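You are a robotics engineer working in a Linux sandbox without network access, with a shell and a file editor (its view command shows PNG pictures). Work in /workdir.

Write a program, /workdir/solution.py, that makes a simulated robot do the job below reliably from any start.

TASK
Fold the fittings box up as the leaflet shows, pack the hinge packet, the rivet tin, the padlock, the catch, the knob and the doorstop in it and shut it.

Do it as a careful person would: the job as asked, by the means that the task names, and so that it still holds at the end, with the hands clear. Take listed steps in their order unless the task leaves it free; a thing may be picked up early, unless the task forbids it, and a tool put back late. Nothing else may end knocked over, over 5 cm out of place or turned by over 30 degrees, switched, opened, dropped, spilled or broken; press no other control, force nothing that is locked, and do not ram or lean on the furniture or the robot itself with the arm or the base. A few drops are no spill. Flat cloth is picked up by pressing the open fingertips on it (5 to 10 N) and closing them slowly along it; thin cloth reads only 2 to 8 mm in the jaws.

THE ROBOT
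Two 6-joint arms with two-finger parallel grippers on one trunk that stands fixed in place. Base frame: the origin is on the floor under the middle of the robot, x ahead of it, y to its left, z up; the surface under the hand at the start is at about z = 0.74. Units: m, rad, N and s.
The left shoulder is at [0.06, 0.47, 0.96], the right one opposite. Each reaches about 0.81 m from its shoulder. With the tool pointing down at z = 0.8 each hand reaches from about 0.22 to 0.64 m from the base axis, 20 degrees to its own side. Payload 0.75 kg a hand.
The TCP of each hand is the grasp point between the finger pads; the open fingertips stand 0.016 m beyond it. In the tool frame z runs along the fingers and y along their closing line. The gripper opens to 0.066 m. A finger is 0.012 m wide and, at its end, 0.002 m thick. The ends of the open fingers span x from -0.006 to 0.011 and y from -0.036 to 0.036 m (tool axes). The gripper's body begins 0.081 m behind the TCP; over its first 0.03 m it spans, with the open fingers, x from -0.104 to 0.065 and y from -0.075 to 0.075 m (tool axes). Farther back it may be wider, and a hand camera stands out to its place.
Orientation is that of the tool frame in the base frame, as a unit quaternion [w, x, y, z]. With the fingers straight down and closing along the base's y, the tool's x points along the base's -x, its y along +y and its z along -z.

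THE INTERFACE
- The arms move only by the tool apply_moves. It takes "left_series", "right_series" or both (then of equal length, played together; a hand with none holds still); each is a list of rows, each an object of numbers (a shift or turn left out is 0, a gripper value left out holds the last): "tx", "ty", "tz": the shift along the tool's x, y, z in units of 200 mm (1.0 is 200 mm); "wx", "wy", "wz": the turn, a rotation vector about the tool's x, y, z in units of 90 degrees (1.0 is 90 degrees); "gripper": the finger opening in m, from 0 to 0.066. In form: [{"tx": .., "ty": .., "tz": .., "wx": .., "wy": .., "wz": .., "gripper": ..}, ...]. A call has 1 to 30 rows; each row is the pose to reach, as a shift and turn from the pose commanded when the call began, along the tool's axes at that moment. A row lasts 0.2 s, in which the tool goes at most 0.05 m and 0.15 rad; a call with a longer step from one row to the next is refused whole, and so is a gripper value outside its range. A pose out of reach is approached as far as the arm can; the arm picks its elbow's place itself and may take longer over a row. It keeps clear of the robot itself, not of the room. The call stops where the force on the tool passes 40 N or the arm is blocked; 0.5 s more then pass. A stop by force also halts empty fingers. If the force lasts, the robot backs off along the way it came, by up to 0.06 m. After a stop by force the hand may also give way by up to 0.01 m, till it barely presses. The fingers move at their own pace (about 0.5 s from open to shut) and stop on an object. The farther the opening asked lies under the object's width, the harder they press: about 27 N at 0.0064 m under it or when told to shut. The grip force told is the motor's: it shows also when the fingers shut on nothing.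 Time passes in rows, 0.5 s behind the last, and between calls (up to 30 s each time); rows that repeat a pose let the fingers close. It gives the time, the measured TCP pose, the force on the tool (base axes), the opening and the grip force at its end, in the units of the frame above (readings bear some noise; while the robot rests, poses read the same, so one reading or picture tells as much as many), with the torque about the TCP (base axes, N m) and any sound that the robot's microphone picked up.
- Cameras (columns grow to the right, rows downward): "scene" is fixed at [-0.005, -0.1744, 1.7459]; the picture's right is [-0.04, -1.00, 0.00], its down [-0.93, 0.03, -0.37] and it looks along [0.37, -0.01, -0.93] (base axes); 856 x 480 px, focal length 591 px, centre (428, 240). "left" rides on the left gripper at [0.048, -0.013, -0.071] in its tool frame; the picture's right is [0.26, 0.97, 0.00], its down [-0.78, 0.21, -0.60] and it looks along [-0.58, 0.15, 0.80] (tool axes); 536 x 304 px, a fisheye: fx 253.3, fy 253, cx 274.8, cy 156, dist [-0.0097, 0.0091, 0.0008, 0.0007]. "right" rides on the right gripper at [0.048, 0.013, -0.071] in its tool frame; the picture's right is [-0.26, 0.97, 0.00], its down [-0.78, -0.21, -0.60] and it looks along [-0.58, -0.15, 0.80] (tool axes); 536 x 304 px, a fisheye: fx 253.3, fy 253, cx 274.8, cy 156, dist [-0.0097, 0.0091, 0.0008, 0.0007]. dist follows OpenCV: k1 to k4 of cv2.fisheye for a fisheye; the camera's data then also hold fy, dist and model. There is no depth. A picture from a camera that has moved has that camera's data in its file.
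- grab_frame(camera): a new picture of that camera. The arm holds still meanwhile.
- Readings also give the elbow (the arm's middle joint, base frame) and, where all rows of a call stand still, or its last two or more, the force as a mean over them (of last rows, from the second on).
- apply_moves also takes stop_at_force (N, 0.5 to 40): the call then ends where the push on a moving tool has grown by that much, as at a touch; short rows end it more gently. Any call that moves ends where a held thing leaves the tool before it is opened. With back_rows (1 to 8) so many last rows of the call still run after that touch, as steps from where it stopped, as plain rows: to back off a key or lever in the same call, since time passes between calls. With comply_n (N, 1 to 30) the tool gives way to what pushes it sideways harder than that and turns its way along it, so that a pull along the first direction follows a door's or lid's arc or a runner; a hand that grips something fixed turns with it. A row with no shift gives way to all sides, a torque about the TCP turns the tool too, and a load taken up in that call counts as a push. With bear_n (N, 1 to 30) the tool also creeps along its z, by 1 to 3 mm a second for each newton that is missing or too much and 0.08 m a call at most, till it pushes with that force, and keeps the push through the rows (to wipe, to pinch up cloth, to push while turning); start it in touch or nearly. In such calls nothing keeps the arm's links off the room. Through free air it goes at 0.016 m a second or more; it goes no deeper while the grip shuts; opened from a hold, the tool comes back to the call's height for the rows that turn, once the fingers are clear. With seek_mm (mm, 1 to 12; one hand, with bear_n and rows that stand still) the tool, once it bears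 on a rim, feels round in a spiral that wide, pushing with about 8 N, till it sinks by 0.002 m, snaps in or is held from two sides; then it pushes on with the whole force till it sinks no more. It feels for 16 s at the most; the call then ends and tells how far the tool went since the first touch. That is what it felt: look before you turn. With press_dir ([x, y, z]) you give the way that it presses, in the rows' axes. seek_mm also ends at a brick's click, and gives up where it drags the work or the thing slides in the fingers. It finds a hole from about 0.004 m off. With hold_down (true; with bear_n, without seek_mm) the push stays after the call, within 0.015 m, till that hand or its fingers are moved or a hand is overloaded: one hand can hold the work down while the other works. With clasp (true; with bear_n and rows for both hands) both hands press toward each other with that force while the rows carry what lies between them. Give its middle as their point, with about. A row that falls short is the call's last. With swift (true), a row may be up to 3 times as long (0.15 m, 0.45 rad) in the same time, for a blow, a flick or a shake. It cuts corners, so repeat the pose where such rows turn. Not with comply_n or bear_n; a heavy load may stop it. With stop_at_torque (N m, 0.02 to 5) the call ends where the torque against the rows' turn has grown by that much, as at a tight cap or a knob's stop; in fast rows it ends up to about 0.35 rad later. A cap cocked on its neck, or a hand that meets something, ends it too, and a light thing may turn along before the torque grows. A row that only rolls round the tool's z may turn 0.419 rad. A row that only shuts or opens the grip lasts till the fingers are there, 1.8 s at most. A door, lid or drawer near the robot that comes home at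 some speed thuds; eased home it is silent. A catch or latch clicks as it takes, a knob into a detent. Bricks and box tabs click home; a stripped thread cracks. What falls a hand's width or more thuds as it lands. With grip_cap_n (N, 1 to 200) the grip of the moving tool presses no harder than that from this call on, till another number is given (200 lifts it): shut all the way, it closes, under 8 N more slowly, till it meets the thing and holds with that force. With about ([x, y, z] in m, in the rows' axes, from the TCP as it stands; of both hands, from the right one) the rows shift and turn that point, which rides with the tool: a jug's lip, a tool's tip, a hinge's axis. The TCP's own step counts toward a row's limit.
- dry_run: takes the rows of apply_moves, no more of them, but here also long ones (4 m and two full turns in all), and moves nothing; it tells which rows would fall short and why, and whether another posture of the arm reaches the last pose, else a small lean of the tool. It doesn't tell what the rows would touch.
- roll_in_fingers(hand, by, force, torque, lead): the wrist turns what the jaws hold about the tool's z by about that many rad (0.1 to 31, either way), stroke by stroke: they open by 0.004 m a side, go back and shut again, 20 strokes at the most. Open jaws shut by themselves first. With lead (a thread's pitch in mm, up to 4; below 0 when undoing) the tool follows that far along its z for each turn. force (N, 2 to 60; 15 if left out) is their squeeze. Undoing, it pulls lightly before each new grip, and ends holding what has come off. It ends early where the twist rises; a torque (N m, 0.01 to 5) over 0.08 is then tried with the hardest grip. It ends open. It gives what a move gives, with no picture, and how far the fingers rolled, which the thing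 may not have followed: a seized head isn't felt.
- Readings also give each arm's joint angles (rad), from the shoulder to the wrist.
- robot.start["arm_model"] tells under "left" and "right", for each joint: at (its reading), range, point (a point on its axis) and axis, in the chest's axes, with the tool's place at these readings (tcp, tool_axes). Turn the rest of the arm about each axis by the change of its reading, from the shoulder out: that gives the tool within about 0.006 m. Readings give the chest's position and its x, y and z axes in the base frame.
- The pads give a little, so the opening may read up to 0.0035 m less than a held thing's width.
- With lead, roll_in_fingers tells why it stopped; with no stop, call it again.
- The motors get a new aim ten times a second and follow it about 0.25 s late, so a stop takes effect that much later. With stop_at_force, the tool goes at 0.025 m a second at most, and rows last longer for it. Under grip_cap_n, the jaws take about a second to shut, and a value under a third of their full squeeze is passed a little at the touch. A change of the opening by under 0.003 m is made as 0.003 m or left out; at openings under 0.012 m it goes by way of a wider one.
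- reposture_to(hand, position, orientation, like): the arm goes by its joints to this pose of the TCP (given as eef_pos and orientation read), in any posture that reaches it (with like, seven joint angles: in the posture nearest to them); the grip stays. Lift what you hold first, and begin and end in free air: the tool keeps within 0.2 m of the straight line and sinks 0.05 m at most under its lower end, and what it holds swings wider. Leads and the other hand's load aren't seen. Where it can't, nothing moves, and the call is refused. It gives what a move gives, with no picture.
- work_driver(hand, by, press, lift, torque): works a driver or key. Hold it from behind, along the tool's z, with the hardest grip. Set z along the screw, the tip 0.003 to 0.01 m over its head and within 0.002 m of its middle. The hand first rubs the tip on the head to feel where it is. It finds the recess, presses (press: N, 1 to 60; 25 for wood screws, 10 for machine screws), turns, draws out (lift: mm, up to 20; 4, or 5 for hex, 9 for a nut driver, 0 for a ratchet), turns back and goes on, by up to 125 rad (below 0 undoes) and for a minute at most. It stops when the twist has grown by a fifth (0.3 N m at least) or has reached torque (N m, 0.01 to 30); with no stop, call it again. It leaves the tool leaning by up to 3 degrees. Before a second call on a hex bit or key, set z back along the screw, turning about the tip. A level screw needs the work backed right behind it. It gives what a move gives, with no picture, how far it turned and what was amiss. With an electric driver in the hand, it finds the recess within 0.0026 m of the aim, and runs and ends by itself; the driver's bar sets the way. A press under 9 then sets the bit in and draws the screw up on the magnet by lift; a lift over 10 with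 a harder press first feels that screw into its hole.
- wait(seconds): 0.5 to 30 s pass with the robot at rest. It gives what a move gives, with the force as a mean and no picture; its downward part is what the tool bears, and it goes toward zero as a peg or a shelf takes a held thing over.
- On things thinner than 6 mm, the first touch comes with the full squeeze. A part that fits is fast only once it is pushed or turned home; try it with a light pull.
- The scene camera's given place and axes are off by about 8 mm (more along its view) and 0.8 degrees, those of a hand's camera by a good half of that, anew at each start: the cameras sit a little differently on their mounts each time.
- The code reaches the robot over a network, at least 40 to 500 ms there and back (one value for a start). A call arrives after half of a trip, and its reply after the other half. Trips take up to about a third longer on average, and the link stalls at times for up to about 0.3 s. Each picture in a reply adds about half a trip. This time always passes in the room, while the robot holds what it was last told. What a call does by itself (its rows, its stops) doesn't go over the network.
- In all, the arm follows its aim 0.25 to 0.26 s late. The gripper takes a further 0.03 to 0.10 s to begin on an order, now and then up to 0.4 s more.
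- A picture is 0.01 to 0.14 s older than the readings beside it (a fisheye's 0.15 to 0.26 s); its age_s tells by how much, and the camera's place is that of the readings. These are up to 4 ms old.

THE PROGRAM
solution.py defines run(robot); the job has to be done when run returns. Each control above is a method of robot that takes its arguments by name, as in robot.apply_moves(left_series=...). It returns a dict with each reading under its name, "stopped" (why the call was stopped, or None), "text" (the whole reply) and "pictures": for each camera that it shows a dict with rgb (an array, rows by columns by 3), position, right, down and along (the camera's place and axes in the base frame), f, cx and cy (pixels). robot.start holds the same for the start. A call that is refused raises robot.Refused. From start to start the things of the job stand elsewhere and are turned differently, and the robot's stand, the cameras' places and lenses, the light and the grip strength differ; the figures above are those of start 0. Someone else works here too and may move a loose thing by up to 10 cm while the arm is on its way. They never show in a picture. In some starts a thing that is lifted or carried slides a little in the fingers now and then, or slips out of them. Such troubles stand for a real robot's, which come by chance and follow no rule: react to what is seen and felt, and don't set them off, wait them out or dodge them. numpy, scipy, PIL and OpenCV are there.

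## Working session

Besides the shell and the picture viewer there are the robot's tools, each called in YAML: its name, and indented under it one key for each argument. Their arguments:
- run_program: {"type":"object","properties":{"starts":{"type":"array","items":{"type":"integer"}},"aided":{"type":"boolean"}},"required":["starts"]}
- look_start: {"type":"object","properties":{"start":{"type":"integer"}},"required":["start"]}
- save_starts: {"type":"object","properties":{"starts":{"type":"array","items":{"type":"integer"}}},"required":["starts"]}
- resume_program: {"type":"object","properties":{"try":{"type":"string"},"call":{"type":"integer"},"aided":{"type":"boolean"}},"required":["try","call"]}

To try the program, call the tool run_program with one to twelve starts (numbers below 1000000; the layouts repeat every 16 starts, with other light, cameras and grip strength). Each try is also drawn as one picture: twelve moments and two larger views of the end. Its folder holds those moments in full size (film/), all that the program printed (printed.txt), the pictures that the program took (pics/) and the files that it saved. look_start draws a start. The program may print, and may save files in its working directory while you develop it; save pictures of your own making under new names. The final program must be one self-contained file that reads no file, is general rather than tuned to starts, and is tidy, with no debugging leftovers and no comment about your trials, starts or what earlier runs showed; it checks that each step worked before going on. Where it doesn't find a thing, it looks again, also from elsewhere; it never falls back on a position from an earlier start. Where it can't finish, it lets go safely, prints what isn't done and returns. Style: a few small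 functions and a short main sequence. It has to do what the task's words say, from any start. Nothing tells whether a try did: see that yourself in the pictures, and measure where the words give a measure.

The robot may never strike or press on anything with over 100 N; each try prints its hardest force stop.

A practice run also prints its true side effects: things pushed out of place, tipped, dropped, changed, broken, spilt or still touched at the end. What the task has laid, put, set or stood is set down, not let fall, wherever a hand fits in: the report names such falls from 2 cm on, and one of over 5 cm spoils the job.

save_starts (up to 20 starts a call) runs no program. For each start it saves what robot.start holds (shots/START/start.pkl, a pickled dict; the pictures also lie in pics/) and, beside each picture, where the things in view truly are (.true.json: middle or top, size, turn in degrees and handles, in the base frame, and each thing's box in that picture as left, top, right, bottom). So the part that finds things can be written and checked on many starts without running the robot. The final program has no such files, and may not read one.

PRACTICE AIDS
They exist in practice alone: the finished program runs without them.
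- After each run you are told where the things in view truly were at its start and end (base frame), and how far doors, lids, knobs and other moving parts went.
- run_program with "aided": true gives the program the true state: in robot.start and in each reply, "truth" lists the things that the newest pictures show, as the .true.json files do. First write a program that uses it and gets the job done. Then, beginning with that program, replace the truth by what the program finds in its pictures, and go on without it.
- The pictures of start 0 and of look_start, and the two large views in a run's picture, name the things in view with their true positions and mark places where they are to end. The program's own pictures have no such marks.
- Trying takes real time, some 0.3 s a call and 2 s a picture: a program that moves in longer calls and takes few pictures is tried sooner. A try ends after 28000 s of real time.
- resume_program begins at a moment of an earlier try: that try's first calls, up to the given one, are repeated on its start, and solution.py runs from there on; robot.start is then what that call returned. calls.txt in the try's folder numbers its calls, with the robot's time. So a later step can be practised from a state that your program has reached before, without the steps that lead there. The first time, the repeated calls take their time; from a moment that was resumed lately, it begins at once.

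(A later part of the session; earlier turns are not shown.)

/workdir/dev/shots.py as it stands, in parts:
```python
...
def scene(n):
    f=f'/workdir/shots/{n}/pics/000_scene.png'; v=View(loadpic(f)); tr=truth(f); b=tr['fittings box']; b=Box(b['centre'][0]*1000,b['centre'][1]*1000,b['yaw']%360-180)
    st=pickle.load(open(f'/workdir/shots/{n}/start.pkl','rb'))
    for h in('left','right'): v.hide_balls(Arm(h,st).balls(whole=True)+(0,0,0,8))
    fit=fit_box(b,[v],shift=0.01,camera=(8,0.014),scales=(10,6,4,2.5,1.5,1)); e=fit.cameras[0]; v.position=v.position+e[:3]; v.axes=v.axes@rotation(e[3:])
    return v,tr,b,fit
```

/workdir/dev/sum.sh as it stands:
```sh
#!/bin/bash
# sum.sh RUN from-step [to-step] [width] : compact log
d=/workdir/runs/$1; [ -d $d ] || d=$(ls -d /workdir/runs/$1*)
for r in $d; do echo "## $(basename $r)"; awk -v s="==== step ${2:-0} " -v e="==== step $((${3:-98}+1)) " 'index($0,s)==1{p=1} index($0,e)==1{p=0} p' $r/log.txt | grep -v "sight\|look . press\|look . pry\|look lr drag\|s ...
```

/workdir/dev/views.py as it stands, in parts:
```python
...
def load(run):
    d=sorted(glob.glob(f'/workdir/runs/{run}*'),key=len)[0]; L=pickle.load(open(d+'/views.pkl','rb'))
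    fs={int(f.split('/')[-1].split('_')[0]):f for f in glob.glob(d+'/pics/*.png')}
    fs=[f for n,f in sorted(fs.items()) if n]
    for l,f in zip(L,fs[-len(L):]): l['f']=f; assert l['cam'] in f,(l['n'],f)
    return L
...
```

```bash
cd /workdir; for s in 51 55 1000; do dev/sum.sh 085_start$s 8 8 170 | head -22; done; dev/sum.sh 085_start58 6 10 170 | head -70
```

```text
## 085_start51
==== step 8 call 440 t712 cpu37 22:50 the back wall
444 t717 look lr take_flap 0.46 [380 14 2] [-5.2 1.6 -0.3] B=-0/-0 P=17/16
445 t719 FAILED stopped in row 6 (right hand): FORCE 50 N ['fold_back:1837', 'swing_flap:1619', 'take_flap:1608', 'move:843', 'play:828'] l[-6 66 58]e[0 0 0]w40F[0 0 1] r
454 t734 look S review 0.57 [377 16 2] [-3.2 2.6 -0.8]
463 t756 look S inspect 0.52 [374 15 2] [-6. 2.4 -0.6] B=0/0 L=-1/-0
463 t756 look S inspect 0.52 [374 15 2] [-6. 2.4 -0.6] P=17/16
463 t756 look S inspect 0.52 [374 15 2] [-6. 2.4 -0.6] B=0/0 L=-1/-0
475 t788 look lr take_flap 0.46 [374 14 4] [-5.5 0.7 0.7] B=-0/-1 P=18/16
476 t790 FAILED stopped in row 6 (right hand): FORCE 41 N ['fold_back:1837', 'swing_flap:1619', 'take_flap:1608', 'move:843', 'play:828'] l[-6 69 57]e[0 0 0]w40F[-2 0 1] 
485 t805 look S review 0.57 [373 17 2] [-5.8 5. -0.6]
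494 t828 look S inspect 0.51 [374 15 2] [-5.5 3. -0.6] B=0/0 L=-0/-0
494 t828 look S inspect 0.51 [373 15 2] [-5.5 3. -0.6] P=17/16
494 t828 look S inspect 0.51 [373 15 2] [-5.5 3. -0.6] B=0/0 L=-1/-0
507 t862 look lr take_flap 0.45 [374 14 3] [-5.3 1.2 -0.2] B=1/-1 P=17/16
 force 508 right [-15. -17. 25.] take_flap
508 t864 state scooped [379 13 3] P=16 l[-5 67 58]e[ 0 0 -1]w40F[ 2 -1 14] r[ -2 -299 12]e[ 1 -16 -1]w34F[-15 -17 25]
511 t867 state pinched [379 13 3] L=11 P=20 l[-5 67 58]e[ 0 1 -1]w40F[ 0 1 17] r[ -1 -263 94]e[ 2 -2 1]w2F[-1 1 2]
514 t876 state bent [378 13 3] L=8 l[-4 67 58]e[ 0 1 -1]w40F[ 1 0 16] r[ 2 -53 215]e[ 2 -1 1]w2F[ -9 -16 -4]
519 t880 look lr swing_flap 0.41 [372 13 3] [-6. -0.7 -0.4] B=40/-1 P=12/13
## 085_start55
==== step 8 call 450 t800 cpu42 22:52 the back wall
455 t807 look lr take_flap 0.47 [387 5 0] [ 7.5 -2.7 -0.5] B=-0/-0 P=18/20
456 t809 FAILED stopped in row 7 (right hand): FORCE 50 N ['fold_back:1837', 'swing_flap:1619', 'take_flap:1608', 'move:843', 'play:828'] l[ 7 59 60]e[0 0 0]w40F[-1 1 1] 
465 t826 look S review 0.50 [378 7 1] [ 3.2 -2.2 -0.4]
474 t850 look S inspect 0.51 [381 7 1] [ 5.7 -2.2 -0.3] B=-0/0 L=0/-0
474 t850 look S inspect 0.51 [381 7 1] [ 5.7 -2.2 -0.3] P=20/20
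474 t850 look S inspect 0.51 [381 7 1] [ 5.7 -2.2 -0.3] B=-0/0 L=0/-0
485 t884 look lr take_flap 0.47 [381 3 1] [ 5.9 -4.9 -0.1] B=1/-0 P=19/20
486 t886 state scooped [375 8 1] P=20 l[ 6 63 60]e[1 0 2]w40F[ 1 0 19] r[ 9 -300 13]e[ 0 -10 0]w35F[-12 -16 25]
489 t890 state pinched [375 8 1] L=11 P=20 l[ 6 64 60]e[1 1 2]w40F[-3 4 20] r[ 10 -267 96]e[ 1 -1 1]w2F[-2 -1 3]
492 t899 state bent [376 9 2] L=8 l[ 6 63 60]e[1 1 2]w40F[ 0 2 21] r[ 8 -60 215]e[ 0 -1 0]w2F[ -9 -14 -3]
497 t904 look lr swing_flap 0.43 [382 5 1] [ 7.1 -4.4 -0.2] B=39/-0 P=13/13
## 085_start1000
==== step 8 call 419 t723 cpu38 22:50 the back wall
425 t730 look lr take_flap 0.43 [384 4 1] [ 0.4 -3.9 -0.8] B=0/-0 P=20/21
 force 426 right [-12. -18. 26.] take_flap
426 t732 state scooped [384 8 2] P=21 l[-2 62 58]e[-2 1 0]w39F[ 2 0 13] r[ 3 -303 14]e[ 3 -14 1]w35F[-12 -18 26]
429 t736 state pinched [384 8 2] L=12 P=19 l[-2 62 58]e[-2 1 0]w40F[ 1 1 15] r[ 2 -267 96]e[ 2 -2 1]w2F[-3 -1 3]
432 t745 state bent [385 7 2] L=8 l[-3 64 58]e[-2 2 0]w39F[ 1 2 17] r[ 4 -57 221]e[ 1 -1 6]w2F[-11 -15 -4]
437 t750 look lr swing_flap 0.39 [384 3 1] [-0.8 -4.9 -0.7] B=40/-0 P=10/11
## 085_start58
==== step 6 call 384 t674 cpu38 22:49 getting under the lid
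416 t723 state lean0.5 [388 12 -1] nbe=-13 l[ 3 -158 6]e[-1 1 0]w39F[-1 2 20] r[ 7 -280 5]e[ 1 -4 0]w66F[-6 -9 4]
417 t724 state lean0.8 [388 12 -1] nbe=-13 l[ 3 -158 6]e[0 0 0]w39F[ 13 -18 16] r[ 7 -276 5]e[1 4 0]w66F[ -4 -12 21]
418 t725 state lean1 [388 12 -1] nbe=-13 l[ 3 -158 5]e[0 0 0]w39F[ 13 -13 17] r[ 8 -273 5]e[1 3 1]w66F[ -7 -17 12]
420 t731 state pried [384 16 1] P=7 nbe=-13 l[ 1 -159 5]e[1 3 0]w40F[ 7 -4 21] r[ -3 -240 34]e[-5 34 6]w66F[ 1 0 -7]
431 t741 state lean0.5 [383 17 1] P=7 nbe=-13 l[ 2 -159 6]e[-1 1 0]w39F[-4 7 20] r[ 5 -279 4]e[ 1 -4 0]w66F[ -7 -14 17]
432 t742 state lean0.8 [383 17 1] P=7 nbe=-13 l[ 1 -159 6]e[0 0 0]w39F[ 14 -14 17] r[ 5 -273 5]e[-1 7 0]w66F[ -6 -14 14]
433 t743 state lean1 [382 18 1] P=7 nbe=-13 l[ 3 -159 5]e[0 1 0]w40F[ 8 -6 19] r[ 7 -272 5]e[1 2 1]w66F[ -8 -22 13]
435 t749 state pried [380 20 2] P=70 nbe=-13 l[ 2 -160 6]e[0 2 0]w40F[10 -8 18] r[ -1 -243 32]e[-3 27 4]w66F[ 3 -4 -8]
==== step 7 call 438 t751 cpu40 22:51 the back ears
466 t795 look r fold_ear 0.43 [384 6 0] [ 1. 0.9 -0.7] nbe=-13/-13
469 t808 state bent [382 5 0] P=36 nbe=145 l[ 3 64 58]e[-1 0 0]w40F[ 1 -1 16] r[-71 -26 24]e[2 0 1]w12F[ -2 -10 3]
473 t812 look lr fold_ear 0.43 [383 7 0] [ 1.1 1.6 -0.1] nbe=85/86
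475 t817 look r fold_ear 0.39 [386 6 0] [3.7 1.1 0.4] fbe=-1/-1
478 t830 state bent [383 6 1] P=36 fbe=151 l[ 3 64 58]e[0 1 0]w40F[ 1 0 17] r[ 77 -26 24]e[0 2 1]w12F[-12 -13 3]
482 t834 look lr fold_ear 0.43 [384 5 1] [ 1.3 -0.9 -0.5] fbe=89/89
==== step 8 call 482 t834 cpu44 22:53 the back wall
487 t841 look lr take_flap 0.47 [384 7 1] [ 1.4 1. -0.3] B=-0/-0 P=35/36
488 t843 state scooped [383 6 1] P=36 l[ 3 63 58]e[-1 0 0]w40F[ 0 0 17] r[ 4 -284 16]e[ 0 0 -1]w36F[-6 -3 6]
491 t848 state pinched [383 6 1] L=13 P=33 l[ 3 64 58]e[-1 1 0]w40F[ 2 1 18] r[ 7 -258 101]e[ 2 -2 3]w2F[6 0 0]
494 t857 state bent [383 6 1] L=8 l[ 2 64 58]e[-1 1 -1]w40F[ 1 1 17] r[ 9 -55 216]e[ 3 -2 1]w2F[ -8 -16 -4]
499 t862 look lr swing_flap 0.43 [384 6 1] [ 1. -0.1 -0.4] B=40/-0 P=12/14
==== step 9 call 499 t862 cpu46 22:53 the wings
503 t868 look lr reach_wing 0.43 [383 6 1] [ 0.5 -0.4 -0.2] B=39/-0 nw=1/0
506 t873 state pinched [383 6 1] P=14 l[ 2 64 58]e[-1 1 -1]w40F[ 0 0 16] r[-117 -162 127]e[1 1 4]w2F[4 2 0]
509 t882 state bent [384 7 1] L=-14 P=-24 nw=124 l[ 2 63 58]e[-1 1 -1]w40F[ 0 2 18] r[ -79 -150 136]e[-3 -2 1]w2F[ -8 -12 7]
515 t888 look lr leave_wing 0.38 [382 7 1] [-1.9 -0.1 -0.1] B=38/-0 P=2/-4 nw=70/70
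519 t895 look lr reach_wing 0.37 [382 5 2] [-5.5 -5.4 -2.1] B=40/-0 P=6/-4 nw=60/70
522 t901 state squeezed [389 10 5] P=3 nw=137 l[ 2 61 58]e[1 2 0]w40F[ 2 2 12] r[ -90 -157 127]e[-3 3 2]w14F[-7 -5 -1]
524 t905 state bent [390 9 5] P=3 nw=166 l[ 2 62 58]e[1 2 0]w40F[-2 2 11] r[ -88 -157 128]e[-1 5 4]w5F[0 0 4]
529 t909 look lr leave_wing 0.40 [390 8 5] [-0.3 -0.8 -0.2] B=41/-0 nw=94/92
535 t917 look lr reach_wing 0.46 [391 11 5] [ 0.9 1.8 -0.2] B=41/-0 fw=1/0
538 t922 state pinched [390 9 5] P=3 l[ 2 62 58]e[1 2 0]w40F[ 0 2 11] r[ 121 -162 125]e[ 2 -1 2]w2F[ 1 0 -1]
541 t932 state bent [391 9 6] P=-27 fw=128 l[ 1 62 58]e[1 1 0]w40F[-1 1 12] r[ 72 -146 136]e[0 1 1]w2F[13 8 -4]
547 t938 look lr leave_wing 0.41 [391 10 6] [ 0.9 0.8 -0.2] B=39/-0 P=5/-4 fw=74/70
552 t946 look lr reach_wing 0.35 [392 8 4] [3.9 0.7 0.5] B=39/-0 P=9/-2 fw=74/70
554 t951 state squeezed [380 4 -1] nw=92 l[ 2 64 58]e[-2 -1 0]w40F[ 3 -1 10] r[ 100 -150 127]e[ 2 -2 1]w12F[16 6 -2]
556 t954 state bent [379 3 -2] nw=92 l[ 2 65 58]e[-2 -1 0]w40F[ 2 -2 10] r[ 104 -151 126]e[ 3 -4 1]w0F[13 5 -2]
561 t959 look lr leave_wing 0.42 [376 4 -4] [-1. 1.2 -0.5] B=39/-0 P=5/-1 fw=72/73
567 t967 look lr reach_wing 0.37 [376 5 -3] [-0.7 1.6 -0.9] B=42/-0 fw=73/73
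569 t972 state squeezed [364 -1 -10] P=-4 fw=110 l[ 4 68 58]e[-5 -5 0]w40F[ 0 -1 11] r[ 95 -137 126]e[-6 5 0]w14F[14 6 -3]
571 t976 state bent [365 0 -10] L=-8 P=-4 fw=148 l[ 3 68 58]e[-5 -4 0]w40F[ 0 1 12] r[ 94 -143 122]e[-6 2 -2]w3F[10 3 1]
576 t980 look lr leave_wing 0.46 [364 1 -12] [ 0.8 1.2 -0.8] B=39/-0 L=0/-8 fw=83/83
582 t988 look lr reach_wing 0.39 [364 1 -11] [ 0.4 1.2 -0.2] B=41/-0 P=4/-3 fw=83/83
585 t994 state squeezed [355 -3 -17] fw=127 l[ 3 73 58]e[-5 -5 0]w40F[ 2 -1 10] r[ 91 -141 127]e[-4 3 1]w12F[10 4 -5]
587 t998 state bent [355 -2 -17] L=-5 fw=172 l[ 3 72 58]e[-5 -5 -1]w40F[-2 2 11] r[ 90 -144 125]e[-4 4 1]w3F[10 4 -1]
592 t1002 look lr leave_wing 0.37 [357 -2 -16] [2.5 0.2 1. ] B=45/-0 P=7/0 fw=83/97
596 t1005 look lr reach_wing 0.36 [357 -1 -17] [2.2 0.7 0.1] B=45/-0 P=12/0 fw=91/97
598 t1010 state squeezed [355 -2 -17] nw=92 l[ 3 71 58]e[-5 -6 0]w40F[-1 1 11] r[ 74 -157 129]e[0 1 3]w12F[10 5 -3]
600 t1014 state bent [355 -2 -17] nw=92 l[ 3 71 58]e[-5 -5 0]w40F[-2 0 12] r[ 72 -159 128]e[0 2 4]w0F[ 7 6 -5]
605 t1018 look lr leave_wing 0.43 [356 0 -18] [ 1.1 1.8 -0.6] B=34/-0 P=11/-0 fw=94/94
605 t1018 FAILED the far wing does not stay in ['fold_wings:1844', 'fold_wing:1695'] l[ 3 71 58]e[-5 -5 0]w40F[-1 1 11] r[ 96 -208 161]e[2 2 7]w56F[ 9 5 -4]
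612 t1033 look S review 0.52 [355 2 -16] [ 3. 1.6 -0.3] B=28/34 P=9/-0
621 t1058 look S inspect 0.43 [353 1 -16] [ 0.8 0.5 -0.3] fw=93/94
==== step 10 call 627 t1078 cpu62 22:58 the flap
632 t1084 look lr take_flap 0.41 [352 2 -18] [ 1.2 1.2 -1.6] B=35/34 P=-2/-0
633 t1086 state scooped [351 1 -16] B=34 nw=92 l[ 3 66 57]e[ 0 2 -1]w40F[ 3 -1 20] r[ -1 -250 125]e[2 0 0]w36F[-5 -5 2]
636 t1090 state pinched [351 1 -17] B=34 P=11 nw=92 l[ 1 66 57]e[ 0 2 -1]w40F[ 2 -1 20] r[ 2 -246 119]e[0 0 0]w2F[-1 3 2]
639 t1100 state bent [349 0 -17] B=34 P=116 nw=92 l[ 2 67 57]e[-1 1 -1]w40F[ 2 1 20] r[ 3 -225 106]e[ 0 0 -2]w2F[-4 -7 2]
644 t1105 look lr swing_flap 0.43 [349 -1 -17] [-0.1 -0.8 -0.5] B=40/34 P=78/62
```

```bash
cd /workdir; for s in 51 55 1000 48; do dev/sum.sh 085_start$s 9 9 150 | grep -v "look S\|state pinched" | sed 's/ l\[.*w[0-9]*F\[[^]]*\] r/ r/' | head -24; done
```

```text
## 085_start51
==== step 9 call 519 t880 cpu74 22:54 the wings
525 t887 look lr reach_wing 0.44 [372 14 3] [-5.6 0. -0.1] B=40/-1 nw=1/0
531 t901 state bent [378 14 3] P=-26 nw=126 r[ -81 -149 137]e[ 0 -3 2]w2F[-6 -8 7]
537 t906 look lr leave_wing 0.39 [370 15 3] [-7.5 0.9 0.2] B=37/-1 P=-1/-7 nw=71/71
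543 t913 look lr reach_wing 0.35 [374 16 4] [-9. -0.7 -1.9] B=38/-1 P=15/-6 nw=54/71
545 t918 state squeezed [384 18 7] nw=136 r[ -97 -150 127]e[-8 6 1]w13F[-6 -5 4]
547 t922 state bent [384 18 7] nw=165 r[ -96 -153 125]e[-7 5 1]w5F[-2 0 6]
552 t925 look lr leave_wing 0.40 [377 17 7] [-7.1 -0.6 0.1] B=41/-1 P=5/-2 nw=90/91
557 t932 look lr reach_wing 0.41 [378 18 7] [-6.1 1.1 -0. ] B=41/-1 fw=-0/0
563 t946 state bent [384 17 7] P=-27 fw=126 r[ 70 -144 132]e[ 1 0 -2]w2F[12 8 -5]
569 t951 look lr leave_wing 0.41 [377 18 7] [-7.1 2.4 0.7] B=38/-1 P=-2/-8 fw=72/71
573 t957 look lr reach_wing 0.35 [371 19 4] [-9.2 3.6 0.4] B=40/-1 P=2/-7 fw=70/71
575 t963 state squeezed [369 8 -3] P=-7 nw=91 r[ 95 -138 127]e[3 0 1]w13F[13 5 -3]
577 t966 state bent [367 8 -4] P=-7 nw=91 r[ 98 -140 124]e[ 2 -1 0]w0F[14 6 -3]
582 t970 look lr leave_wing 0.40 [358 9 -4] [-8.8 1.3 0.2] B=39/-1 P=1/-7 fw=70/71
586 t976 look lr reach_wing 0.36 [359 10 -4] [-8.1 2.4 0.2] B=40/-1 P=1/-7 fw=71/71
588 t981 state squeezed [358 5 -9] P=-6 nw=91 r[ 93 -151 129]e[ 7 -4 3]w12F[13 4 -4]
590 t984 state bent [356 5 -11] P=-6 nw=91 r[ 98 -148 128]e[ 5 -3 4]w0F[ 9 4 -4]
595 t988 look lr leave_wing 0.42 [348 7 -11] [-8.2 2.2 0.2] B=40/-1 fw=71/71
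599 t994 look lr reach_wing 0.38 [348 6 -11] [-7.7 1. -0.2] B=41/-1 P=2/-6 fw=72/71
601 t998 state squeezed [346 4 -17] P=-6 nw=91 r[ 95 -152 130]e[ 7 -4 4]w13F[12 3 -3]
603 t1001 state bent [345 4 -18] P=-6 nw=91 r[ 97 -152 129]e[ 6 -3 5]w0F[10 4 -2]
608 t1005 look lr leave_wing 0.36 [340 6 -15] [-5.3 1.5 2.5] B=43/-1 P=10/-6 fw=81/71
## 085_start55
==== step 9 call 497 t904 cpu63 22:54 the wings
503 t911 look lr reach_wing 0.45 [383 4 1] [ 7.6 -4.8 0.1] B=39/-0 nw=1/0
509 t926 state bent [376 9 2] L=-27 P=-19 nw=125 r[ -75 -153 133]e[-4 -3 -2]w3F[ -9 -10 6]
515 t932 look lr leave_wing 0.40 [382 4 1] [ 5.9 -4.7 -1.1] B=30/-0 L=0/-12 P=13/-3 nw=73/71
519 t939 look lr reach_wing 0.40 [384 6 2] [ 7.5 -3. -0.3] B=27/-0 L=0/-12 nw=73/71
521 t944 state squeezed [376 9 2] B=38 L=-11 nw=71 r[ -65 -162 126]e[0 1 0]w13F[-5 -3 2]
523 t948 state bent [376 9 2] B=38 L=-11 nw=71 r[ -66 -164 123]e[-2 0 -1]w0F[-2 0 3]
528 t952 look lr leave_wing 0.40 [380 3 -1] [ 4.2 -6.3 -2.8] B=29/27 L=0/-13 P=18/-3 nw=63/70
534 t959 look lr reach_wing 0.41 [382 4 -1] [ 5.7 -5.2 -2.6] B=29/27 L=0/-13 P=18/-3 nw=56/70
536 t966 state squeezed [376 9 2] B=28 L=-13 nw=70 r[ -71 -160 128]e[2 1 2]w13F[-2 0 2]
538 t969 state bent [376 9 2] B=28 L=-13 nw=70 r[ -73 -165 123]e[ 0 -1 -1]w0F[0 1 4]
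543 t974 look lr leave_wing 0.40 [381 3 0] [ 5.3 -5.8 -2. ] B=29/28 L=0/-13 P=19/-3 nw=53/70
546 t978 look lr reach_wing 0.38 [380 6 -1] [ 4.5 -3. -3.4] B=30/28 L=0/-13 P=14/-3 nw=70/70
552 t992 state bent [376 9 2] B=28 L=-13 nw=70 r[ -79 -145 135]e[1 0 0]w0F[-6 -4 1]
558 t998 look lr leave_wing 0.40 [380 6 -2] [ 3.9 -3. -3.8] B=30/28 L=0/-13 P=12/-3 nw=83/70
564 t1006 look lr reach_wing 0.36 [380 4 -1] [ 4. -5.2 -2.7] B=31/28 L=0/-13 P=9/-3 nw=73/70
566 t1012 state squeezed [376 9 2] B=28 L=-13 nw=70 r[ -74 -159 128]e[1 2 3]w13F[-1 1 4]
568 t1015 state bent [376 9 2] B=28 L=-13 nw=70 r[ -77 -163 124]e[-3 1 -1]w0F[1 0 4]
573 t1019 look lr leave_wing 0.37 [381 3 0] [ 4.5 -5.6 -1.9] B=30/28 L=0/-13 P=13/-3 nw=86/70
573 t1019 FAILED the near wing does not stay in ['fold_wings:1844', 'fold_wing:1695'] r[ -99 -236 127]e[0 0 2]w56F[ 7
598 t1079 look lr reach_wing 0.42 [380 10 2] [ 9. -0.1 -0.2] B=20/30 L=0/-13 P=-8/-3 nw=75/70
600 t1085 state squeezed [371 10 2] B=37 L=-11 nw=71 r[ -61 -159 127]e[1 0 1]w13F[-2 0 3]
602 t1088 state bent [371 10 2] B=37 L=-11 nw=71 r[ -63 -162 123]e[-1 0 -2]w0F[0 1 3]
## 085_start1000
==== step 9 call 437 t750 cpu40 22:51 the wings
441 t755 look lr reach_wing 0.40 [385 2 2] [-0.4 -5.6 -0.2] B=40/-0 nw=1/1
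447 t769 state bent [385 9 2] L=-14 P=-24 nw=124 r[ -79 -153 138]e[-3 -1 3]w2F[ -8 -12 7]
453 t774 look lr leave_wing 0.35 [383 4 2] [-2.3 -4.9 0.1] B=36/-0 nw=69/70
459 t782 look lr reach_wing 0.37 [383 3 3] [ -8.4 -10.5 -2.6] B=39/-0 P=3/-2 nw=60/70
461 t788 state squeezed [391 13 7] L=3 nw=130 r[ -93 -162 129]e[-2 2 3]w14F[-11 -6 5]
463 t791 state bent [392 13 7] nw=159 r[ -93 -165 127]e[-2 1 3]w6F[ 0 -2 6]
468 t795 look lr leave_wing 0.39 [389 7 7] [-3. -6.5 -0.5] B=40/-0 nw=89/88
472 t801 look lr reach_wing 0.41 [391 9 7] [-1.5 -3.8 -0.4] B=40/-0 fw=-0/0
478 t816 state bent [392 13 7] P=-26 fw=127 r[ 73 -151 137]e[ 0 -1 2]w2F[ 8 4 -3]
484 t821 look lr leave_wing 0.39 [392 10 7] [-0.2 -2.4 -0.2] B=37/-0 fw=74/71
489 t828 look lr reach_wing 0.35 [391 10 7] [-0.8 -2.4 -0.1] B=33/-0 P=6/-4 fw=71/71
491 t834 state squeezed [392 13 8] P=-4 fw=72 r[ 65 -162 125]e[-1 2 0]w13F[14 6 -4]
493 t837 state bent [392 13 8] P=-4 fw=72 r[ 66 -165 125]e[0 1 1]w0F[ 5 4 -4]
498 t841 look lr leave_wing 0.37 [392 7 7] [-0.3 -5.6 -0.6] B=27/-0 P=2/-4 fw=73/72
502 t844 look lr reach_wing 0.39 [391 8 7] [-0.5 -4.6 -0.6] B=27/-0 fw=72/72
504 t850 state squeezed [393 13 8] P=-4 fw=72 r[ 67 -162 128]e[-1 2 2]w13F[15 7 -3]
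506 t853 state bent [393 13 8] P=-4 fw=72 r[ 67 -166 126]e[0 0 2]w0F[ 6 3 -6]
511 t857 look lr leave_wing 0.39 [392 8 8] [-1.1 -4.6 0.1] B=25/-0 fw=72/72
515 t860 look lr reach_wing 0.39 [392 9 8] [-0.6 -4.5 -0.1] B=25/-0 fw=72/72
517 t866 state squeezed [393 13 8] P=-4 fw=72 r[ 70 -163 128]e[0 1 2]w13F[13 6 -2]
519 t869 state bent [393 13 8] P=-4 fw=72 r[ 70 -167 127]e[1 0 2]w0F[12 5 -3]
524 t873 look lr leave_wing 0.39 [392 8 8] [-0.9 -4.7 -0.2] B=23/-0 fw=72/72
## 085_start48
==== step 9 call 621 t1076 cpu58 22:56 the wings
626 t1083 look lr reach_wing 0.41 [385 5 0] [ 2.3 -3.4 0.2] B=40/-0 nw=1/0
632 t1097 state bent [383 9 0] L=-10 P=-23 nw=126 r[ -73 -154 134]e[ 0 -3 -1]w2F[-10 -13 10]
638 t1103 look lr leave_wing 0.36 [384 7 0] [ 0.8 -2.2 0.4] B=37/-0 nw=70/71
644 t1111 look lr reach_wing 0.35 [386 5 1] [ 0.5 -4.6 0.3] B=40/-0 P=6/-2 nw=59/71
646 t1117 state squeezed [388 12 4] P=3 nw=136 r[ -87 -161 125]e[-5 1 -1]w14F[-6 -4 4]
648 t1120 state bent [388 12 4] P=3 nw=172 r[ -86 -163 123]e[-5 1 -1]w3F[0 1 3]
653 t1124 look lr leave_wing 0.39 [389 8 4] [ 1.4 -3.8 0.1] B=41/-0 nw=97/97
657 t1131 look lr reach_wing 0.41 [391 10 4] [ 2.7 -2.5 -0.1] B=41/-0 fw=0/0
663 t1145 state bent [389 12 4] P=-25 fw=127 r[ 78 -149 135]e[1 0 0]w2F[12 6 -2]
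669 t1151 look lr leave_wing 0.40 [390 10 4] [ 2.3 -0.8 0.2] B=39/-0 fw=70/70
674 t1158 look lr reach_wing 0.34 [389 8 4] [ 1.2 -2.6 0.2] B=41/-0 fw=69/70
676 t1163 state squeezed [380 7 -1] fw=100 r[ 100 -154 130]e[ 6 -4 4]w14F[18 5 -2]
678 t1167 state bent [378 6 -3] nw=97 r[ 108 -153 129]e[ 6 -4 5]w0F[12 4 -3]
683 t1171 look lr leave_wing 0.38 [378 4 -2] [-0.2 -2.2 0.9] B=40/-0 fw=70/72
687 t1177 look lr reach_wing 0.36 [379 4 -2] [ 0.6 -1.5 0.6] B=40/-0 fw=70/72
689 t1182 state squeezed [370 4 -7] fw=101 r[ 100 -158 128]e[ 8 -6 2]w13F[15 3 -1]
691 t1186 state bent [369 3 -8] L=-4 fw=126 r[ 103 -159 126]e[ 7 -8 1]w0F[14 4 0]
696 t1190 look lr leave_wing 0.40 [368 2 -8] [-0.5 -0.9 0.1] B=39/-0 fw=71/73
700 t1196 look lr reach_wing 0.37 [370 1 -8] [ 1.2 -2.2 -0.1] B=40/-0 fw=73/73
703 t1204 state squeezed [363 1 -12] fw=112 r[ 98 -153 134]e[9 0 8]w14F[12 4 -6]
705 t1207 state bent [362 1 -12] L=-6 fw=153 r[ 97 -154 134]e[8 1 9]w4F[10 2 0]
710 t1211 look lr leave_wing 0.38 [361 1 -12] [-0.9 0.2 0.4] B=40/-0 fw=85/86
```

```bash
cd /workdir; python3 - <<'E'
import json,glob
f=sorted(glob.glob('shots/200/pics/*scene*.true.json'))[0]
d=json.load(open(f))
L=d if isinstance(d,list) else d.get('things',d)
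for t in L[:30]:
    print({k:v for k,v in t.items() if k not in('box','box_px','pixels')} if 'lid' in t['name'] or 'leaf' in t['name'] or t['name']=='fittings box' else t['name'])
E
ls runs/083_start1001; tail -30 runs/083_start1001/printed.txt
```

```text
{'name': 'fittings box', 'centre': [0.349, -0.024, 0.741], 'size': [0.193, 0.148, 0.003], 'yaw': 153.0, 'tilt': 0, 'foot_top_z': [0.74, 0.743]}
hinge packet
fittings box inside
rivet tin
padlock
catch
knob
doorstop
{'name': 'fittings box left lid wing', 'centre': [0.359, -0.251, 0.741], 'handles': [[0.367, -0.268, 0.741]], 'moves': 'turns', 'axis': [-0.45, -0.89, 0.0], 'pivot': [0.343, -0.239, 0.741], 'now': 0.0, 'shut_open': [90.0, 0.0]}
fittings box left back ear
{'name': 'fittings box lid', 'centre': [0.261, -0.197, 0.741], 'moves': 'turns', 'axis': [-0.89, 0.45, 0.0], 'pivot': [0.293, -0.135, 0.741], 'now': -0.0, 'shut_open': [90.0, 0.0]}
fittings box back wall
{'name': 'fittings box lid flap', 'centre': [0.22, -0.277, 0.741], 'handles': [[0.214, -0.29, 0.741]], 'moves': 'turns', 'axis': [-0.89, 0.45, 0.0], 'pivot': [0.23, -0.258, 0.741], 'now': 0.0, 'shut_open': [90.0, 0.0]}
fittings box right front ear
fittings box wall top
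fittings box front wall
calls.txt
film
film.png
pics
printed.txt
solution.py
Trouble: stopped in row 3 (right hand): the force on the tool passed its limit at 40 N (the readings are from after the stop); the commanded pose is now the measured one
Trouble: the flap has not gone in
The box is folded, packed and shut.
```

```bash
cd /workdir; ls tmp | head -50; ls pics | head
```

```text
a.png
an1.py
an10.pkl
an2.py
b.png
fit1.py
fit2.py
geo.py
m0.png
m1.png
m2.png
m3.png
r.txt
r2.py
rect.py
s0.png
s1.png
t.py
t1.py
tri.py
```

```bash
cd /workdir; python3 - <<'E'
import glob,json,cv2,numpy as np
# pick scene pictures in which the leaflet is most fully visible
fs=sorted(glob.glob('shots/2*/pics/*scene.png'))
rows=[]
for f in fs:
    j=json.load(open(f.replace('.png','.json')))
    rows.append((j['along'][2],f))
rows.sort(reverse=True)
print(rows[:4])
ims=[cv2.imread(f) for _,f in rows[:2]]
cv2.imwrite('tmp/a.png',np.vstack([cv2.resize(i[:260],None,fx=2,fy=2,interpolation=cv2.INTER_CUBIC) for i in ims]))
E
```

```text
[(-0.6335, 'shots/209/pics/000_scene.png'), (-0.8273, 'shots/225/pics/000_scene.png'), (-0.8355, 'shots/227/pics/000_scene.png'), (-0.9003, 'shots/207/pics/000_scene.png')]
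```

View /workdir/tmp/a.png

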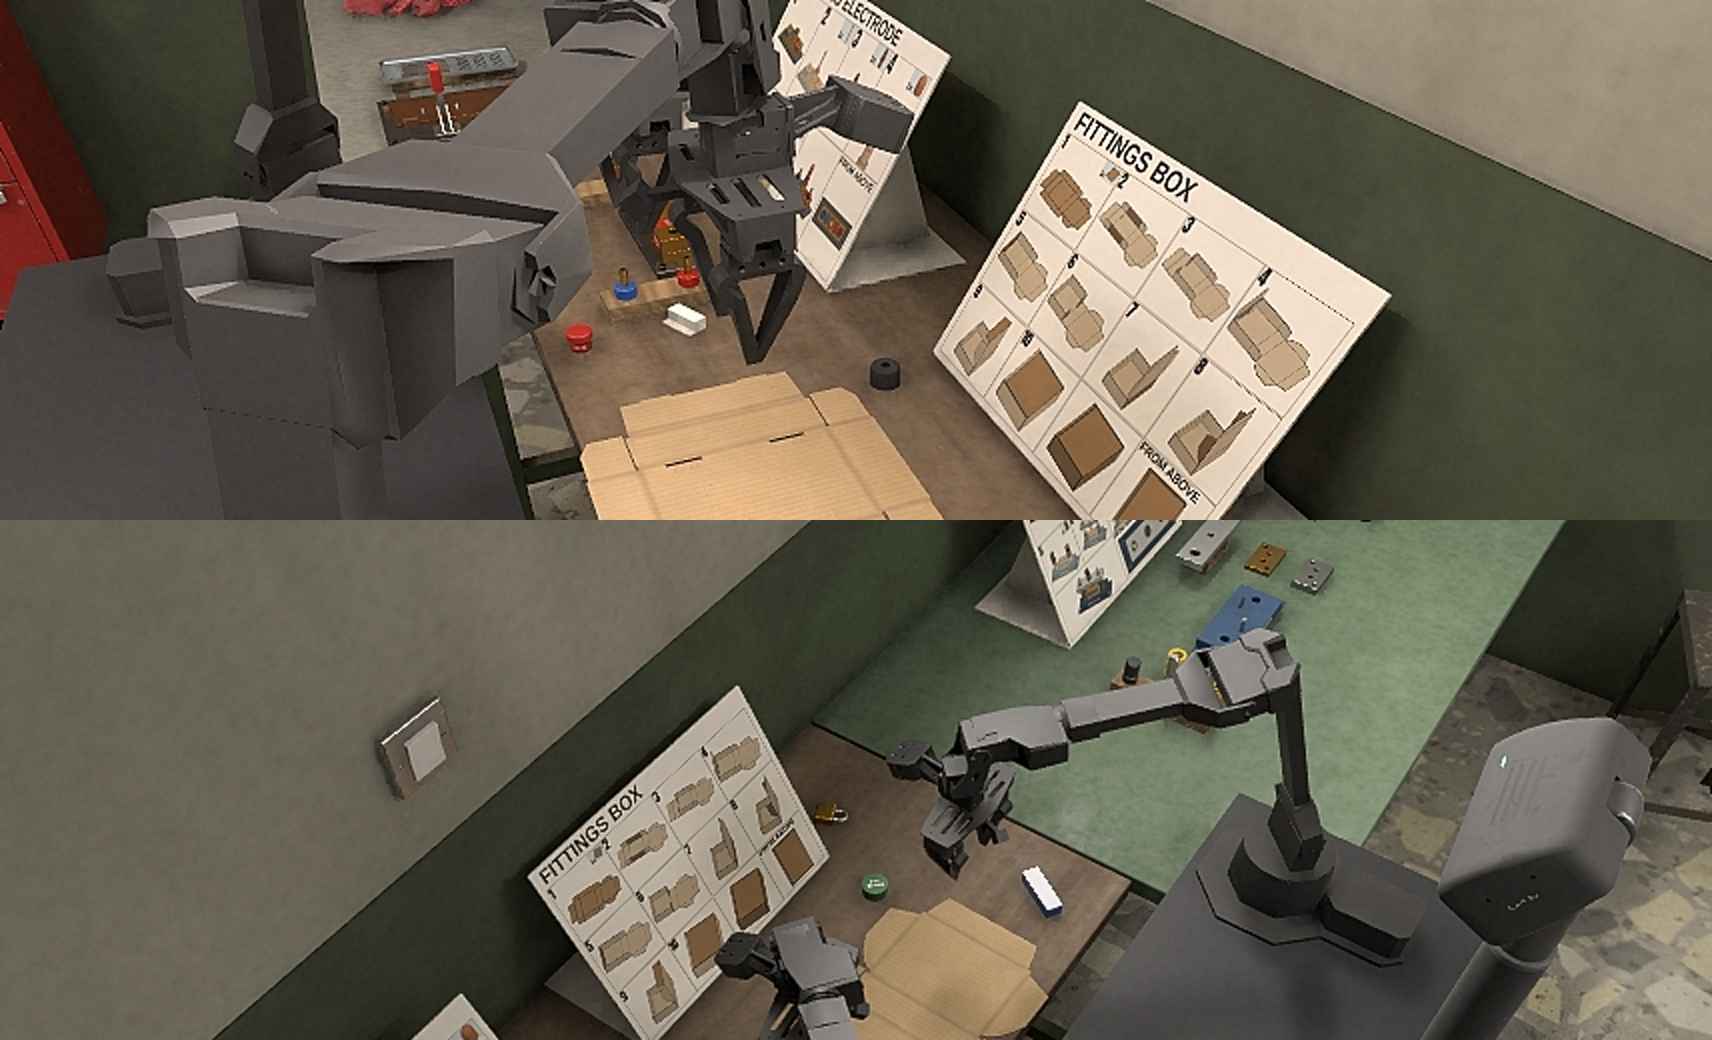

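```bash
cd /workdir; dev/sum.sh 085_start63 2 5 190 | grep -v "lean" | head -40; grep -h "look lr prefold_wall\|state 85\|state 112\|state 160" runs/085*/log.txt | cut -c1-170 | grep "state 160" 
```

```text
## 085_start63
==== step 2 call 131 t263 cpu20 22:40 the side walls
 force 145 left [ 32. -13. 3.] pry
147 t293 state pried [422 67 1] fs=36 l[100 18 38]e[-5 5 3]w66F[28 -8 -2] r[-6 2 6]e[-2 1 0]w41F[-12 -5 25]
157 t310 state bent [421 66 1] fs=138 ffe=-8 fbe=-8 l[52 15 35]e[4 3 6]w30F[12 -5 4] r[-6 3 6]e[-4 1 0]w40F[ 0 5 23]
163 t318 look lr bend 0.52 [415 71 1] [-5.6 4.9 0.3] fs=82/81 ffe=-5/-1 fbe=-1/-1
 force 172 right [21. 18. 18.] pry
174 t335 state pried [420 63 1] fs=81 ns=34 l[-111 16 33]e[ 1 -2 0]w66F[-15 1 -2] r[-11 0 6]e[-2 -3 0]w38F[17 14 21]
183 t352 state bent [420 63 1] fs=81 ns=144 nfe=-21 nbe=-21 l[-55 14 32]e[ 3 -1 4]w30F[-7 9 10] r[-10 0 6]e[-1 -3 0]w40F[-2 -2 24]
189 t359 look lr bend 0.44 [414 67 2] [-6.6 3.7 0.6] ns=85/84 nfe=-5/-7 nbe=-5/-7
==== step 3 call 189 t359 cpu23 22:42 the front ears
 route 191 right 21 8 [-28, 154]
233 t425 look l fold_ear 0.49 [392 44 1] [-6.3 5. 0.7] nfe=-8/-7
236 t438 state bent [398 39 0] fs=81 ns=81 nfe=140 nbe=-7 l[-79 35 27]e[-7 -4 1]w12F[-4 7 2] r[ -4 -47 6]e[ 1 -2 -1]w66F[ 1 2 22]
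240 t442 look lr fold_ear 0.43 [393 45 1] [-5.1 5.6 1.3] nfe=82/82
244 t448 look l fold_ear 0.47 [395 42 1] [-2.5 4. 1.3] ffe=-1/-1
247 t461 state bent [398 38 0] fs=74 ns=81 ffe=135 nfe=82 nbe=-7 l[65 35 28]e[ 1 -4 0]w12F[-9 9 2] r[ -4 -47 6]e[ 1 -2 0]w66F[ 1 2 24]
251 t464 look lr fold_ear 0.42 [393 41 1] [-4.5 2.5 0.8] ffe=78/79
==== step 4 call 251 t464 cpu29 22:44 the front wall
263 t481 state pried [398 37 0] F=26 T=12 I=11 fs=74 ns=81 ffe=79 nfe=82 nbe=-7 l[ -9 129 70]e[ -5 -14 3]w66F[ 1 4 -7] r[ -4 -46 6]e[0 0 0]w66F[-2 -6 24]
271 t497 state bent [398 37 0] F=90 T=7 I=6 fs=74 ns=80 ffe=91 nfe=82 nbe=-7 l[ 1 39 109]e[ 2 -1 2]w66F[-6 6 3] r[ -4 -47 6]e[ 0 -1 0]w66F[-1 1 24]
276 t500 look lr bend 0.39 [393 41 0] [-5.2 4.3 0.5] F=51/50
281 t517 state bent [398 37 0] F=21 I=10 fs=74 ns=80 ffe=79 nfe=82 nbe=-7 l[ -2 126 23]e[0 0 0]w8F[-1 1 6] r[ -4 -47 6]e[ 0 -1 0]w66F[ 0 1 25]
286 t521 look lr prefold_wall 0.33 [392 40 0] [-5.6 3.4 0.5] F=34/34 T=50/47 I=-2/2 fs=83/74 ns=85/80
==== step 5 call 286 t521 cpu31 22:46 locking the front wall
291 t530 state 85 [398 37 0] F=76 T=66 I=4 fs=74 ns=80 ffe=90 nfe=86 nbe=-7 l[ 0 92 61]e[2 6 2]w66F[-8 9 3] r[ -4 -47 6]e[ 0 -1 0]w66F[-1 1 24]
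294 t534 state 112 [398 37 0] F=84 I=10 fs=74 ns=80 ffe=106 nfe=98 nbe=-7 l[ 6 64 41]e[7 6 8]w48F[-9 9 14] r[ -4 -47 6]e[ 0 -1 0]w66F[-1 2 24]
296 t535 state 160 [398 37 0] F=90 T=36 fs=92 ns=80 ffe=104 nfe=90 nbe=-7 l[ 6 62 39]e[ 7 -7 21]w32F[-8 4 20] r[ -4 -47 6]e[ 0 -1 0]w66F[ 0 2 24]
 !! 298 left hand out of reach, approached as far as the arm can: row 1 (row 1: the arm can't take that pose from this posture; short by 0.0 m and 0.07 rad)
298 t537 FAILED a pose was out of reach ['lock_front:1817', 'seat_tabs:1559', 'grip:846', 'move:843', 'play:828'] l[ 6 62 39]e[0 0 0]w36F[ 5 -5 1] r[ -4 -47 6]e[0 0 0]w66F[ 0 2 25]
307 t556 item doorstop [418 658 740 0] 0.31 [-248. 373.5 0. 0. ]
307 t556 look S review 0.50 [394 44 1] [-3.5 8. 0.7] F=83/48 T=40/52 I=7/46
316 t577 look S inspect 0.42 [393 41 0] [-5.4 5.2 0.5] F=87/48 T=39/52 I=5/46
316 t577 look S inspect 0.42 [393 41 0] [-5.1 5.1 0.4] F=87/48 T=54/52 I=7/46
316 t577 look S inspect 0.42 [393 41 0] [-5.1 5.1 0.4] F=87/48 I=7/46
316 t577 look S inspect 0.47 [392 41 0] [-5.6 4.8 0.5] F=49/48 T=60/52 I=14/46
316 t577 look S inspect 0.49 [393 41 0] [-5.1 5.1 0.4] I=11/46
325 t609 FAILED stopped in row 9 (left hand): FORCE 40 N ['lock_front:1816', 'roll_wall:1543', 'move:843', 'play:828'] l[-1 75 55]e[0 0 0]w46F[ 2 -2 4] r[ -6 -45 6]e[0 0 0]w66F[-5 -4 3]
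334 t627 item doorstop [416 652 740 0] 0.31 [-250. 368.5 0. 0. ]
334 t627 look S review 0.46 [395 40 0] [-4.8 5.3 0.6] I=11/46
299 t543 state 160 [392  45   1] F=89 T=97 I=61 fs=90 ns=81 ffe=90 nfe=90 nbe=-13 l[13 63 23]e[5 2 5]w25F[-4  1 -1] r[ -2 -56   6]e[ 0 -1  1]w66F[ 0  2 17]
274 t566 state 160 [395  39   0] F=89 T=96 I=57 fs=90 ns=80 ffe=90 nfe=90 nbe=-12 l[ 9 62 24]e[ 5 -1  6]w24F[-4  3  0] r[ -1 -53   5]e[ 0 -1  0]w66F[ 2  4 16]
451 t791 state 160 [389  36  -2] F=89 T=98 I=62 fs=90 ns=89 ffe=90 nfe=90 nbe=-11 l[11 66 23]e[5 2 4]w25F[-5  4  6] r[  0 -52   5]e[ 0 -1  0]w66F[ 0  3 23]
319 t618 state 160 [389  43   0] F=89 T=88 I=75 fs=76 ns=80 ffe=90 nfe=90 nbe=-12 l[15 64 23]e[ 5 -3  5]w26F[-4  1  7] r[  3 -59   6]e[ 0 -2  0]w65F[ 0  2 23]
353 t577 state 160 [395  33  -1] F=89 T=97 I=63 fs=75 ns=77 ffe=90 nfe=90 l[ 7 68 22]e[6 1 4]w24F[-5  3  6] r[ -6 -49   5]e[0 0 0]w66F[-1  0 25]
329 t690 state 160 [396  46   1] F=89 T=87 I=77 fs=76 ns=80 ffe=90 nfe=90 nbe=-13 l[10 64 24]e[ 5 -3  6]w25F[-5  3  8] r[ -5 -58   5]e[ 1 -1  0]w66F[-2  0 24]
318 t595 state 160 [387  42   0] F=89 T=89 I=74 fs=89 ns=80 ffe=90 nfe=90 nbe=-12 l[17 64 22]e[6 1 4]w24F[-4  3  7] r[  6 -55   6]e[-1 -2  0]w66F[ 0  2 23]
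373 t658 state 160 [396  38  -1] F=89 T=92 I=69 fs=74 ns=80 ffe=90 nfe=90 nbe=-13 l[11 67 22]e[5 1 4]w24F[-6  4  6] r[  1 -53   5]e[-1 -2  0]w66F[ 0  2 22]
329 t665 state 160 [400  36  -1] F=89 T=97 I=59 fs=90 ns=80 ffe=90 nfe=90 nbe=-12 l[ 7 70 23]e[7 1 5]w24F[ 3 -5  0] r[ -5 -48   6]e[0 0 1]w66F[ 2  5 18]
298 t544 state 160 [395  40   0] F=89 T=96 I=60 fs=76 ns=81 ffe=90 nfe=90 nbe=-13 l[ 8 69 26]e[2 1 8]w24F[-6  3  1] r[ -1 -52   6]e[-1 -1  1]w65F[ 0  4 14]
296 t535 state 160 [398  37   0] F=90 T=36 I=89 fs=92 ns=80 ffe=104 nfe=90 nbe=-7 l[ 6 62 39]e[ 7 -7 21]w32F[-8  4 20] r[ -4 -47   6]e[ 0 -1  0]w66F[ 0  2 24]
356 t686 state 160 [400  34  -1] F=86 T=6 I=109 fs=81 ns=83 ffe=112 nfe=89 nbe=-7 l[ 0 59 42]e[  2 -12  24]w43F[-14  14  27] r[ -7 -46   6]e[ 0  0 -1]w65F[ 1  3 21]
```

```bash
cd /workdir; for d in runs/085* runs/082*; do f=$d/log.txt; echo "$(basename $d | cut -c10-) $(grep 'state bent' $f | head -4 | grep -oE ' (fs|ns)=[0-9]+' | tr -d '\n') | $(grep 'state 85' $f | head -1 | grep -oE ' (F|T|I|fs|ns|ffe|nfe)=[0-9]+' | tr -d '\n') | $(grep 'state 112' $f | head -1 | grep -oE ' (F|T|I|fs|ns|ffe|nfe)=[0-9]+|e\[[^]]*\]' | head -8| tr -d '\n')"; done
```

```text
1000  fs=139 fs=81 ns=147 fs=81 ns=83 fs=78 ns=83 |  F=80 T=68 I=5 fs=77 ns=81 ffe=95 nfe=90 |  F=84 T=85 I=32 fs=77 ns=81 ffe=91 nfe=89e[7 7 2]
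1004  fs=137 fs=80 ns=147 fs=80 ns=82 fs=74 ns=82 |  F=80 T=67 I=4 fs=75 ns=80 ffe=96 nfe=90 |  F=83 T=88 I=26 fs=90 ns=80 ffe=91 nfe=89e[7 4 3]
48  fs=138 fs=81 ns=146 fs=81 ns=85 fs=78 ns=83 |  F=79 T=68 I=5 fs=76 ns=81 ffe=94 nfe=88 |  F=85 T=93 I=16 fs=92 ns=89 ffe=98 nfe=91e[6 4 4]
49  fs=138 fs=81 ns=147 fs=81 ns=82 fs=78 ns=82 |  F=75 T=70 I=4 fs=76 ns=80 ffe=89 nfe=86 |  F=83 T=83 I=36 fs=76 ns=80 ffe=92 nfe=90e[6 4 3]
50  |  | 
51  fs=139 fs=81 ns=141 fs=81 ns=80 fs=77 ns=78 |  F=79 T=67 I=5 fs=75 ns=77 ffe=94 nfe=93 |  F=84 T=84 I=35 fs=75 ns=77 ffe=92 nfe=90e[7 6 0]
53  fs=138 fs=81 ns=147 fs=81 ns=81 fs=77 ns=81 |  F=74 T=69 I=4 fs=76 ns=80 ffe=88 nfe=86 |  F=82 T=82 I=36 fs=76 ns=80 ffe=90 nfe=90e[7 5 5]
55  fs=137 fs=80 ns=147 fs=80 ns=85 fs=76 ns=83 |  F=78 T=71 I=5 fs=75 ns=80 ffe=96 nfe=90 |  F=84 T=92 I=13 fs=92 ns=80 ffe=104 nfe=89e[ 7  4 10]
58  fs=136 fs=80 ns=147 fs=79 ns=82 fs=74 ns=82 |  F=76 T=70 I=5 fs=74 ns=80 ffe=92 nfe=87 |  F=80 T=84 I=29 fs=74 ns=80 ffe=92 nfe=89e[8 6 6]
61  fs=138 fs=81 ns=147 fs=81 ns=82 fs=78 ns=82 |  F=79 T=68 I=4 fs=76 ns=80 ffe=94 nfe=89 |  F=84 T=88 I=27 fs=76 ns=80 ffe=89 nfe=89e[8 7 3]
62  fs=140 fs=82 ns=147 fs=82 ns=84 fs=77 ns=82 |  F=76 T=70 I=4 fs=76 ns=81 ffe=92 nfe=88 |  F=83 T=86 I=30 fs=76 ns=81 ffe=93 nfe=89e[7 5 4]
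63  fs=138 fs=81 ns=144 fs=81 ns=81 fs=74 ns=81 |  F=76 T=66 I=4 fs=74 ns=80 ffe=90 nfe=86 |  F=84 T=93 I=10 fs=74 ns=80 ffe=106 nfe=98e[7 6 8]
36  fs=137 fs=80 ns=149 fs=80 ns=84 fs=78 ns=83 |  F=80 T=68 I=4 fs=76 ns=80 ffe=94 nfe=90 |  F=85 T=92 I=13 fs=92 ns=89 ffe=102 nfe=89e[7 4 8]
37  fs=137 fs=80 ns=146 fs=80 ns=82 fs=75 ns=82 |  F=79 T=66 I=4 fs=75 ns=80 ffe=95 nfe=90 |  F=83 T=85 I=32 fs=91 ns=80 ffe=89 nfe=89e[6 7 2]
39  fs=138 fs=81 ns=148 fs=81 ns=85 fs=78 ns=84 |  F=82 T=70 I=5 fs=76 ns=82 ffe=100 nfe=93 |  F=88 T=90 I=12 fs=76 ns=82 ffe=106 nfe=90e[7 5 9]
41  fs=138 fs=81 ns=147 fs=81 ns=81 fs=75 ns=81 |  F=81 T=67 I=4 fs=75 ns=81 ffe=98 nfe=91 |  F=85 T=92 I=15 fs=75 ns=81 ffe=100 nfe=89e[7 5 6]
42  fs=137 fs=80 ns=148 fs=80 ns=83 fs=76 ns=82 |  F=71 T=69 I=4 fs=75 ns=80 ffe=84 nfe=85 |  F=81 T=90 I=18 fs=75 ns=80 ffe=99 nfe=97e[7 3 9]
43  fs=137 fs=80 ns=150 fs=80 ns=84 fs=76 ns=84 |  F=79 T=69 I=4 fs=75 ns=82 ffe=95 nfe=88 |  F=84 T=87 I=28 fs=90 ns=82 ffe=89 nfe=89e[8 5 3]
44  fs=138 fs=81 ns=147 fs=81 ns=80 fs=75 ns=80 |  F=73 T=70 I=4 fs=74 ns=80 ffe=88 nfe=86 |  F=82 T=89 I=21 fs=74 ns=80 ffe=99 nfe=95e[9 3 7]
45  fs=138 fs=81 ns=150 fs=81 ns=85 fs=77 ns=84 |  F=76 T=72 I=4 fs=76 ns=82 ffe=93 nfe=87 |  F=85 T=89 I=26 fs=91 ns=82 ffe=94 nfe=94e[9 6 2]
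46  fs=142 fs=83 ns=148 fs=83 ns=84 fs=79 ns=84 |  F=80 T=70 I=4 fs=77 ns=81 ffe=97 nfe=92 |  F=88 T=98 I=18 fs=77 ns=81 ffe=90 nfe=90e[5 6 1]
47  fs=137 fs=80 ns=145 fs=80 ns=83 fs=78 ns=82 |  F=74 T=68 I=4 fs=76 ns=81 ffe=86 nfe=86 |  F=83 T=86 I=28 fs=76 ns=81 ffe=95 nfe=94e[9 5 6]
```

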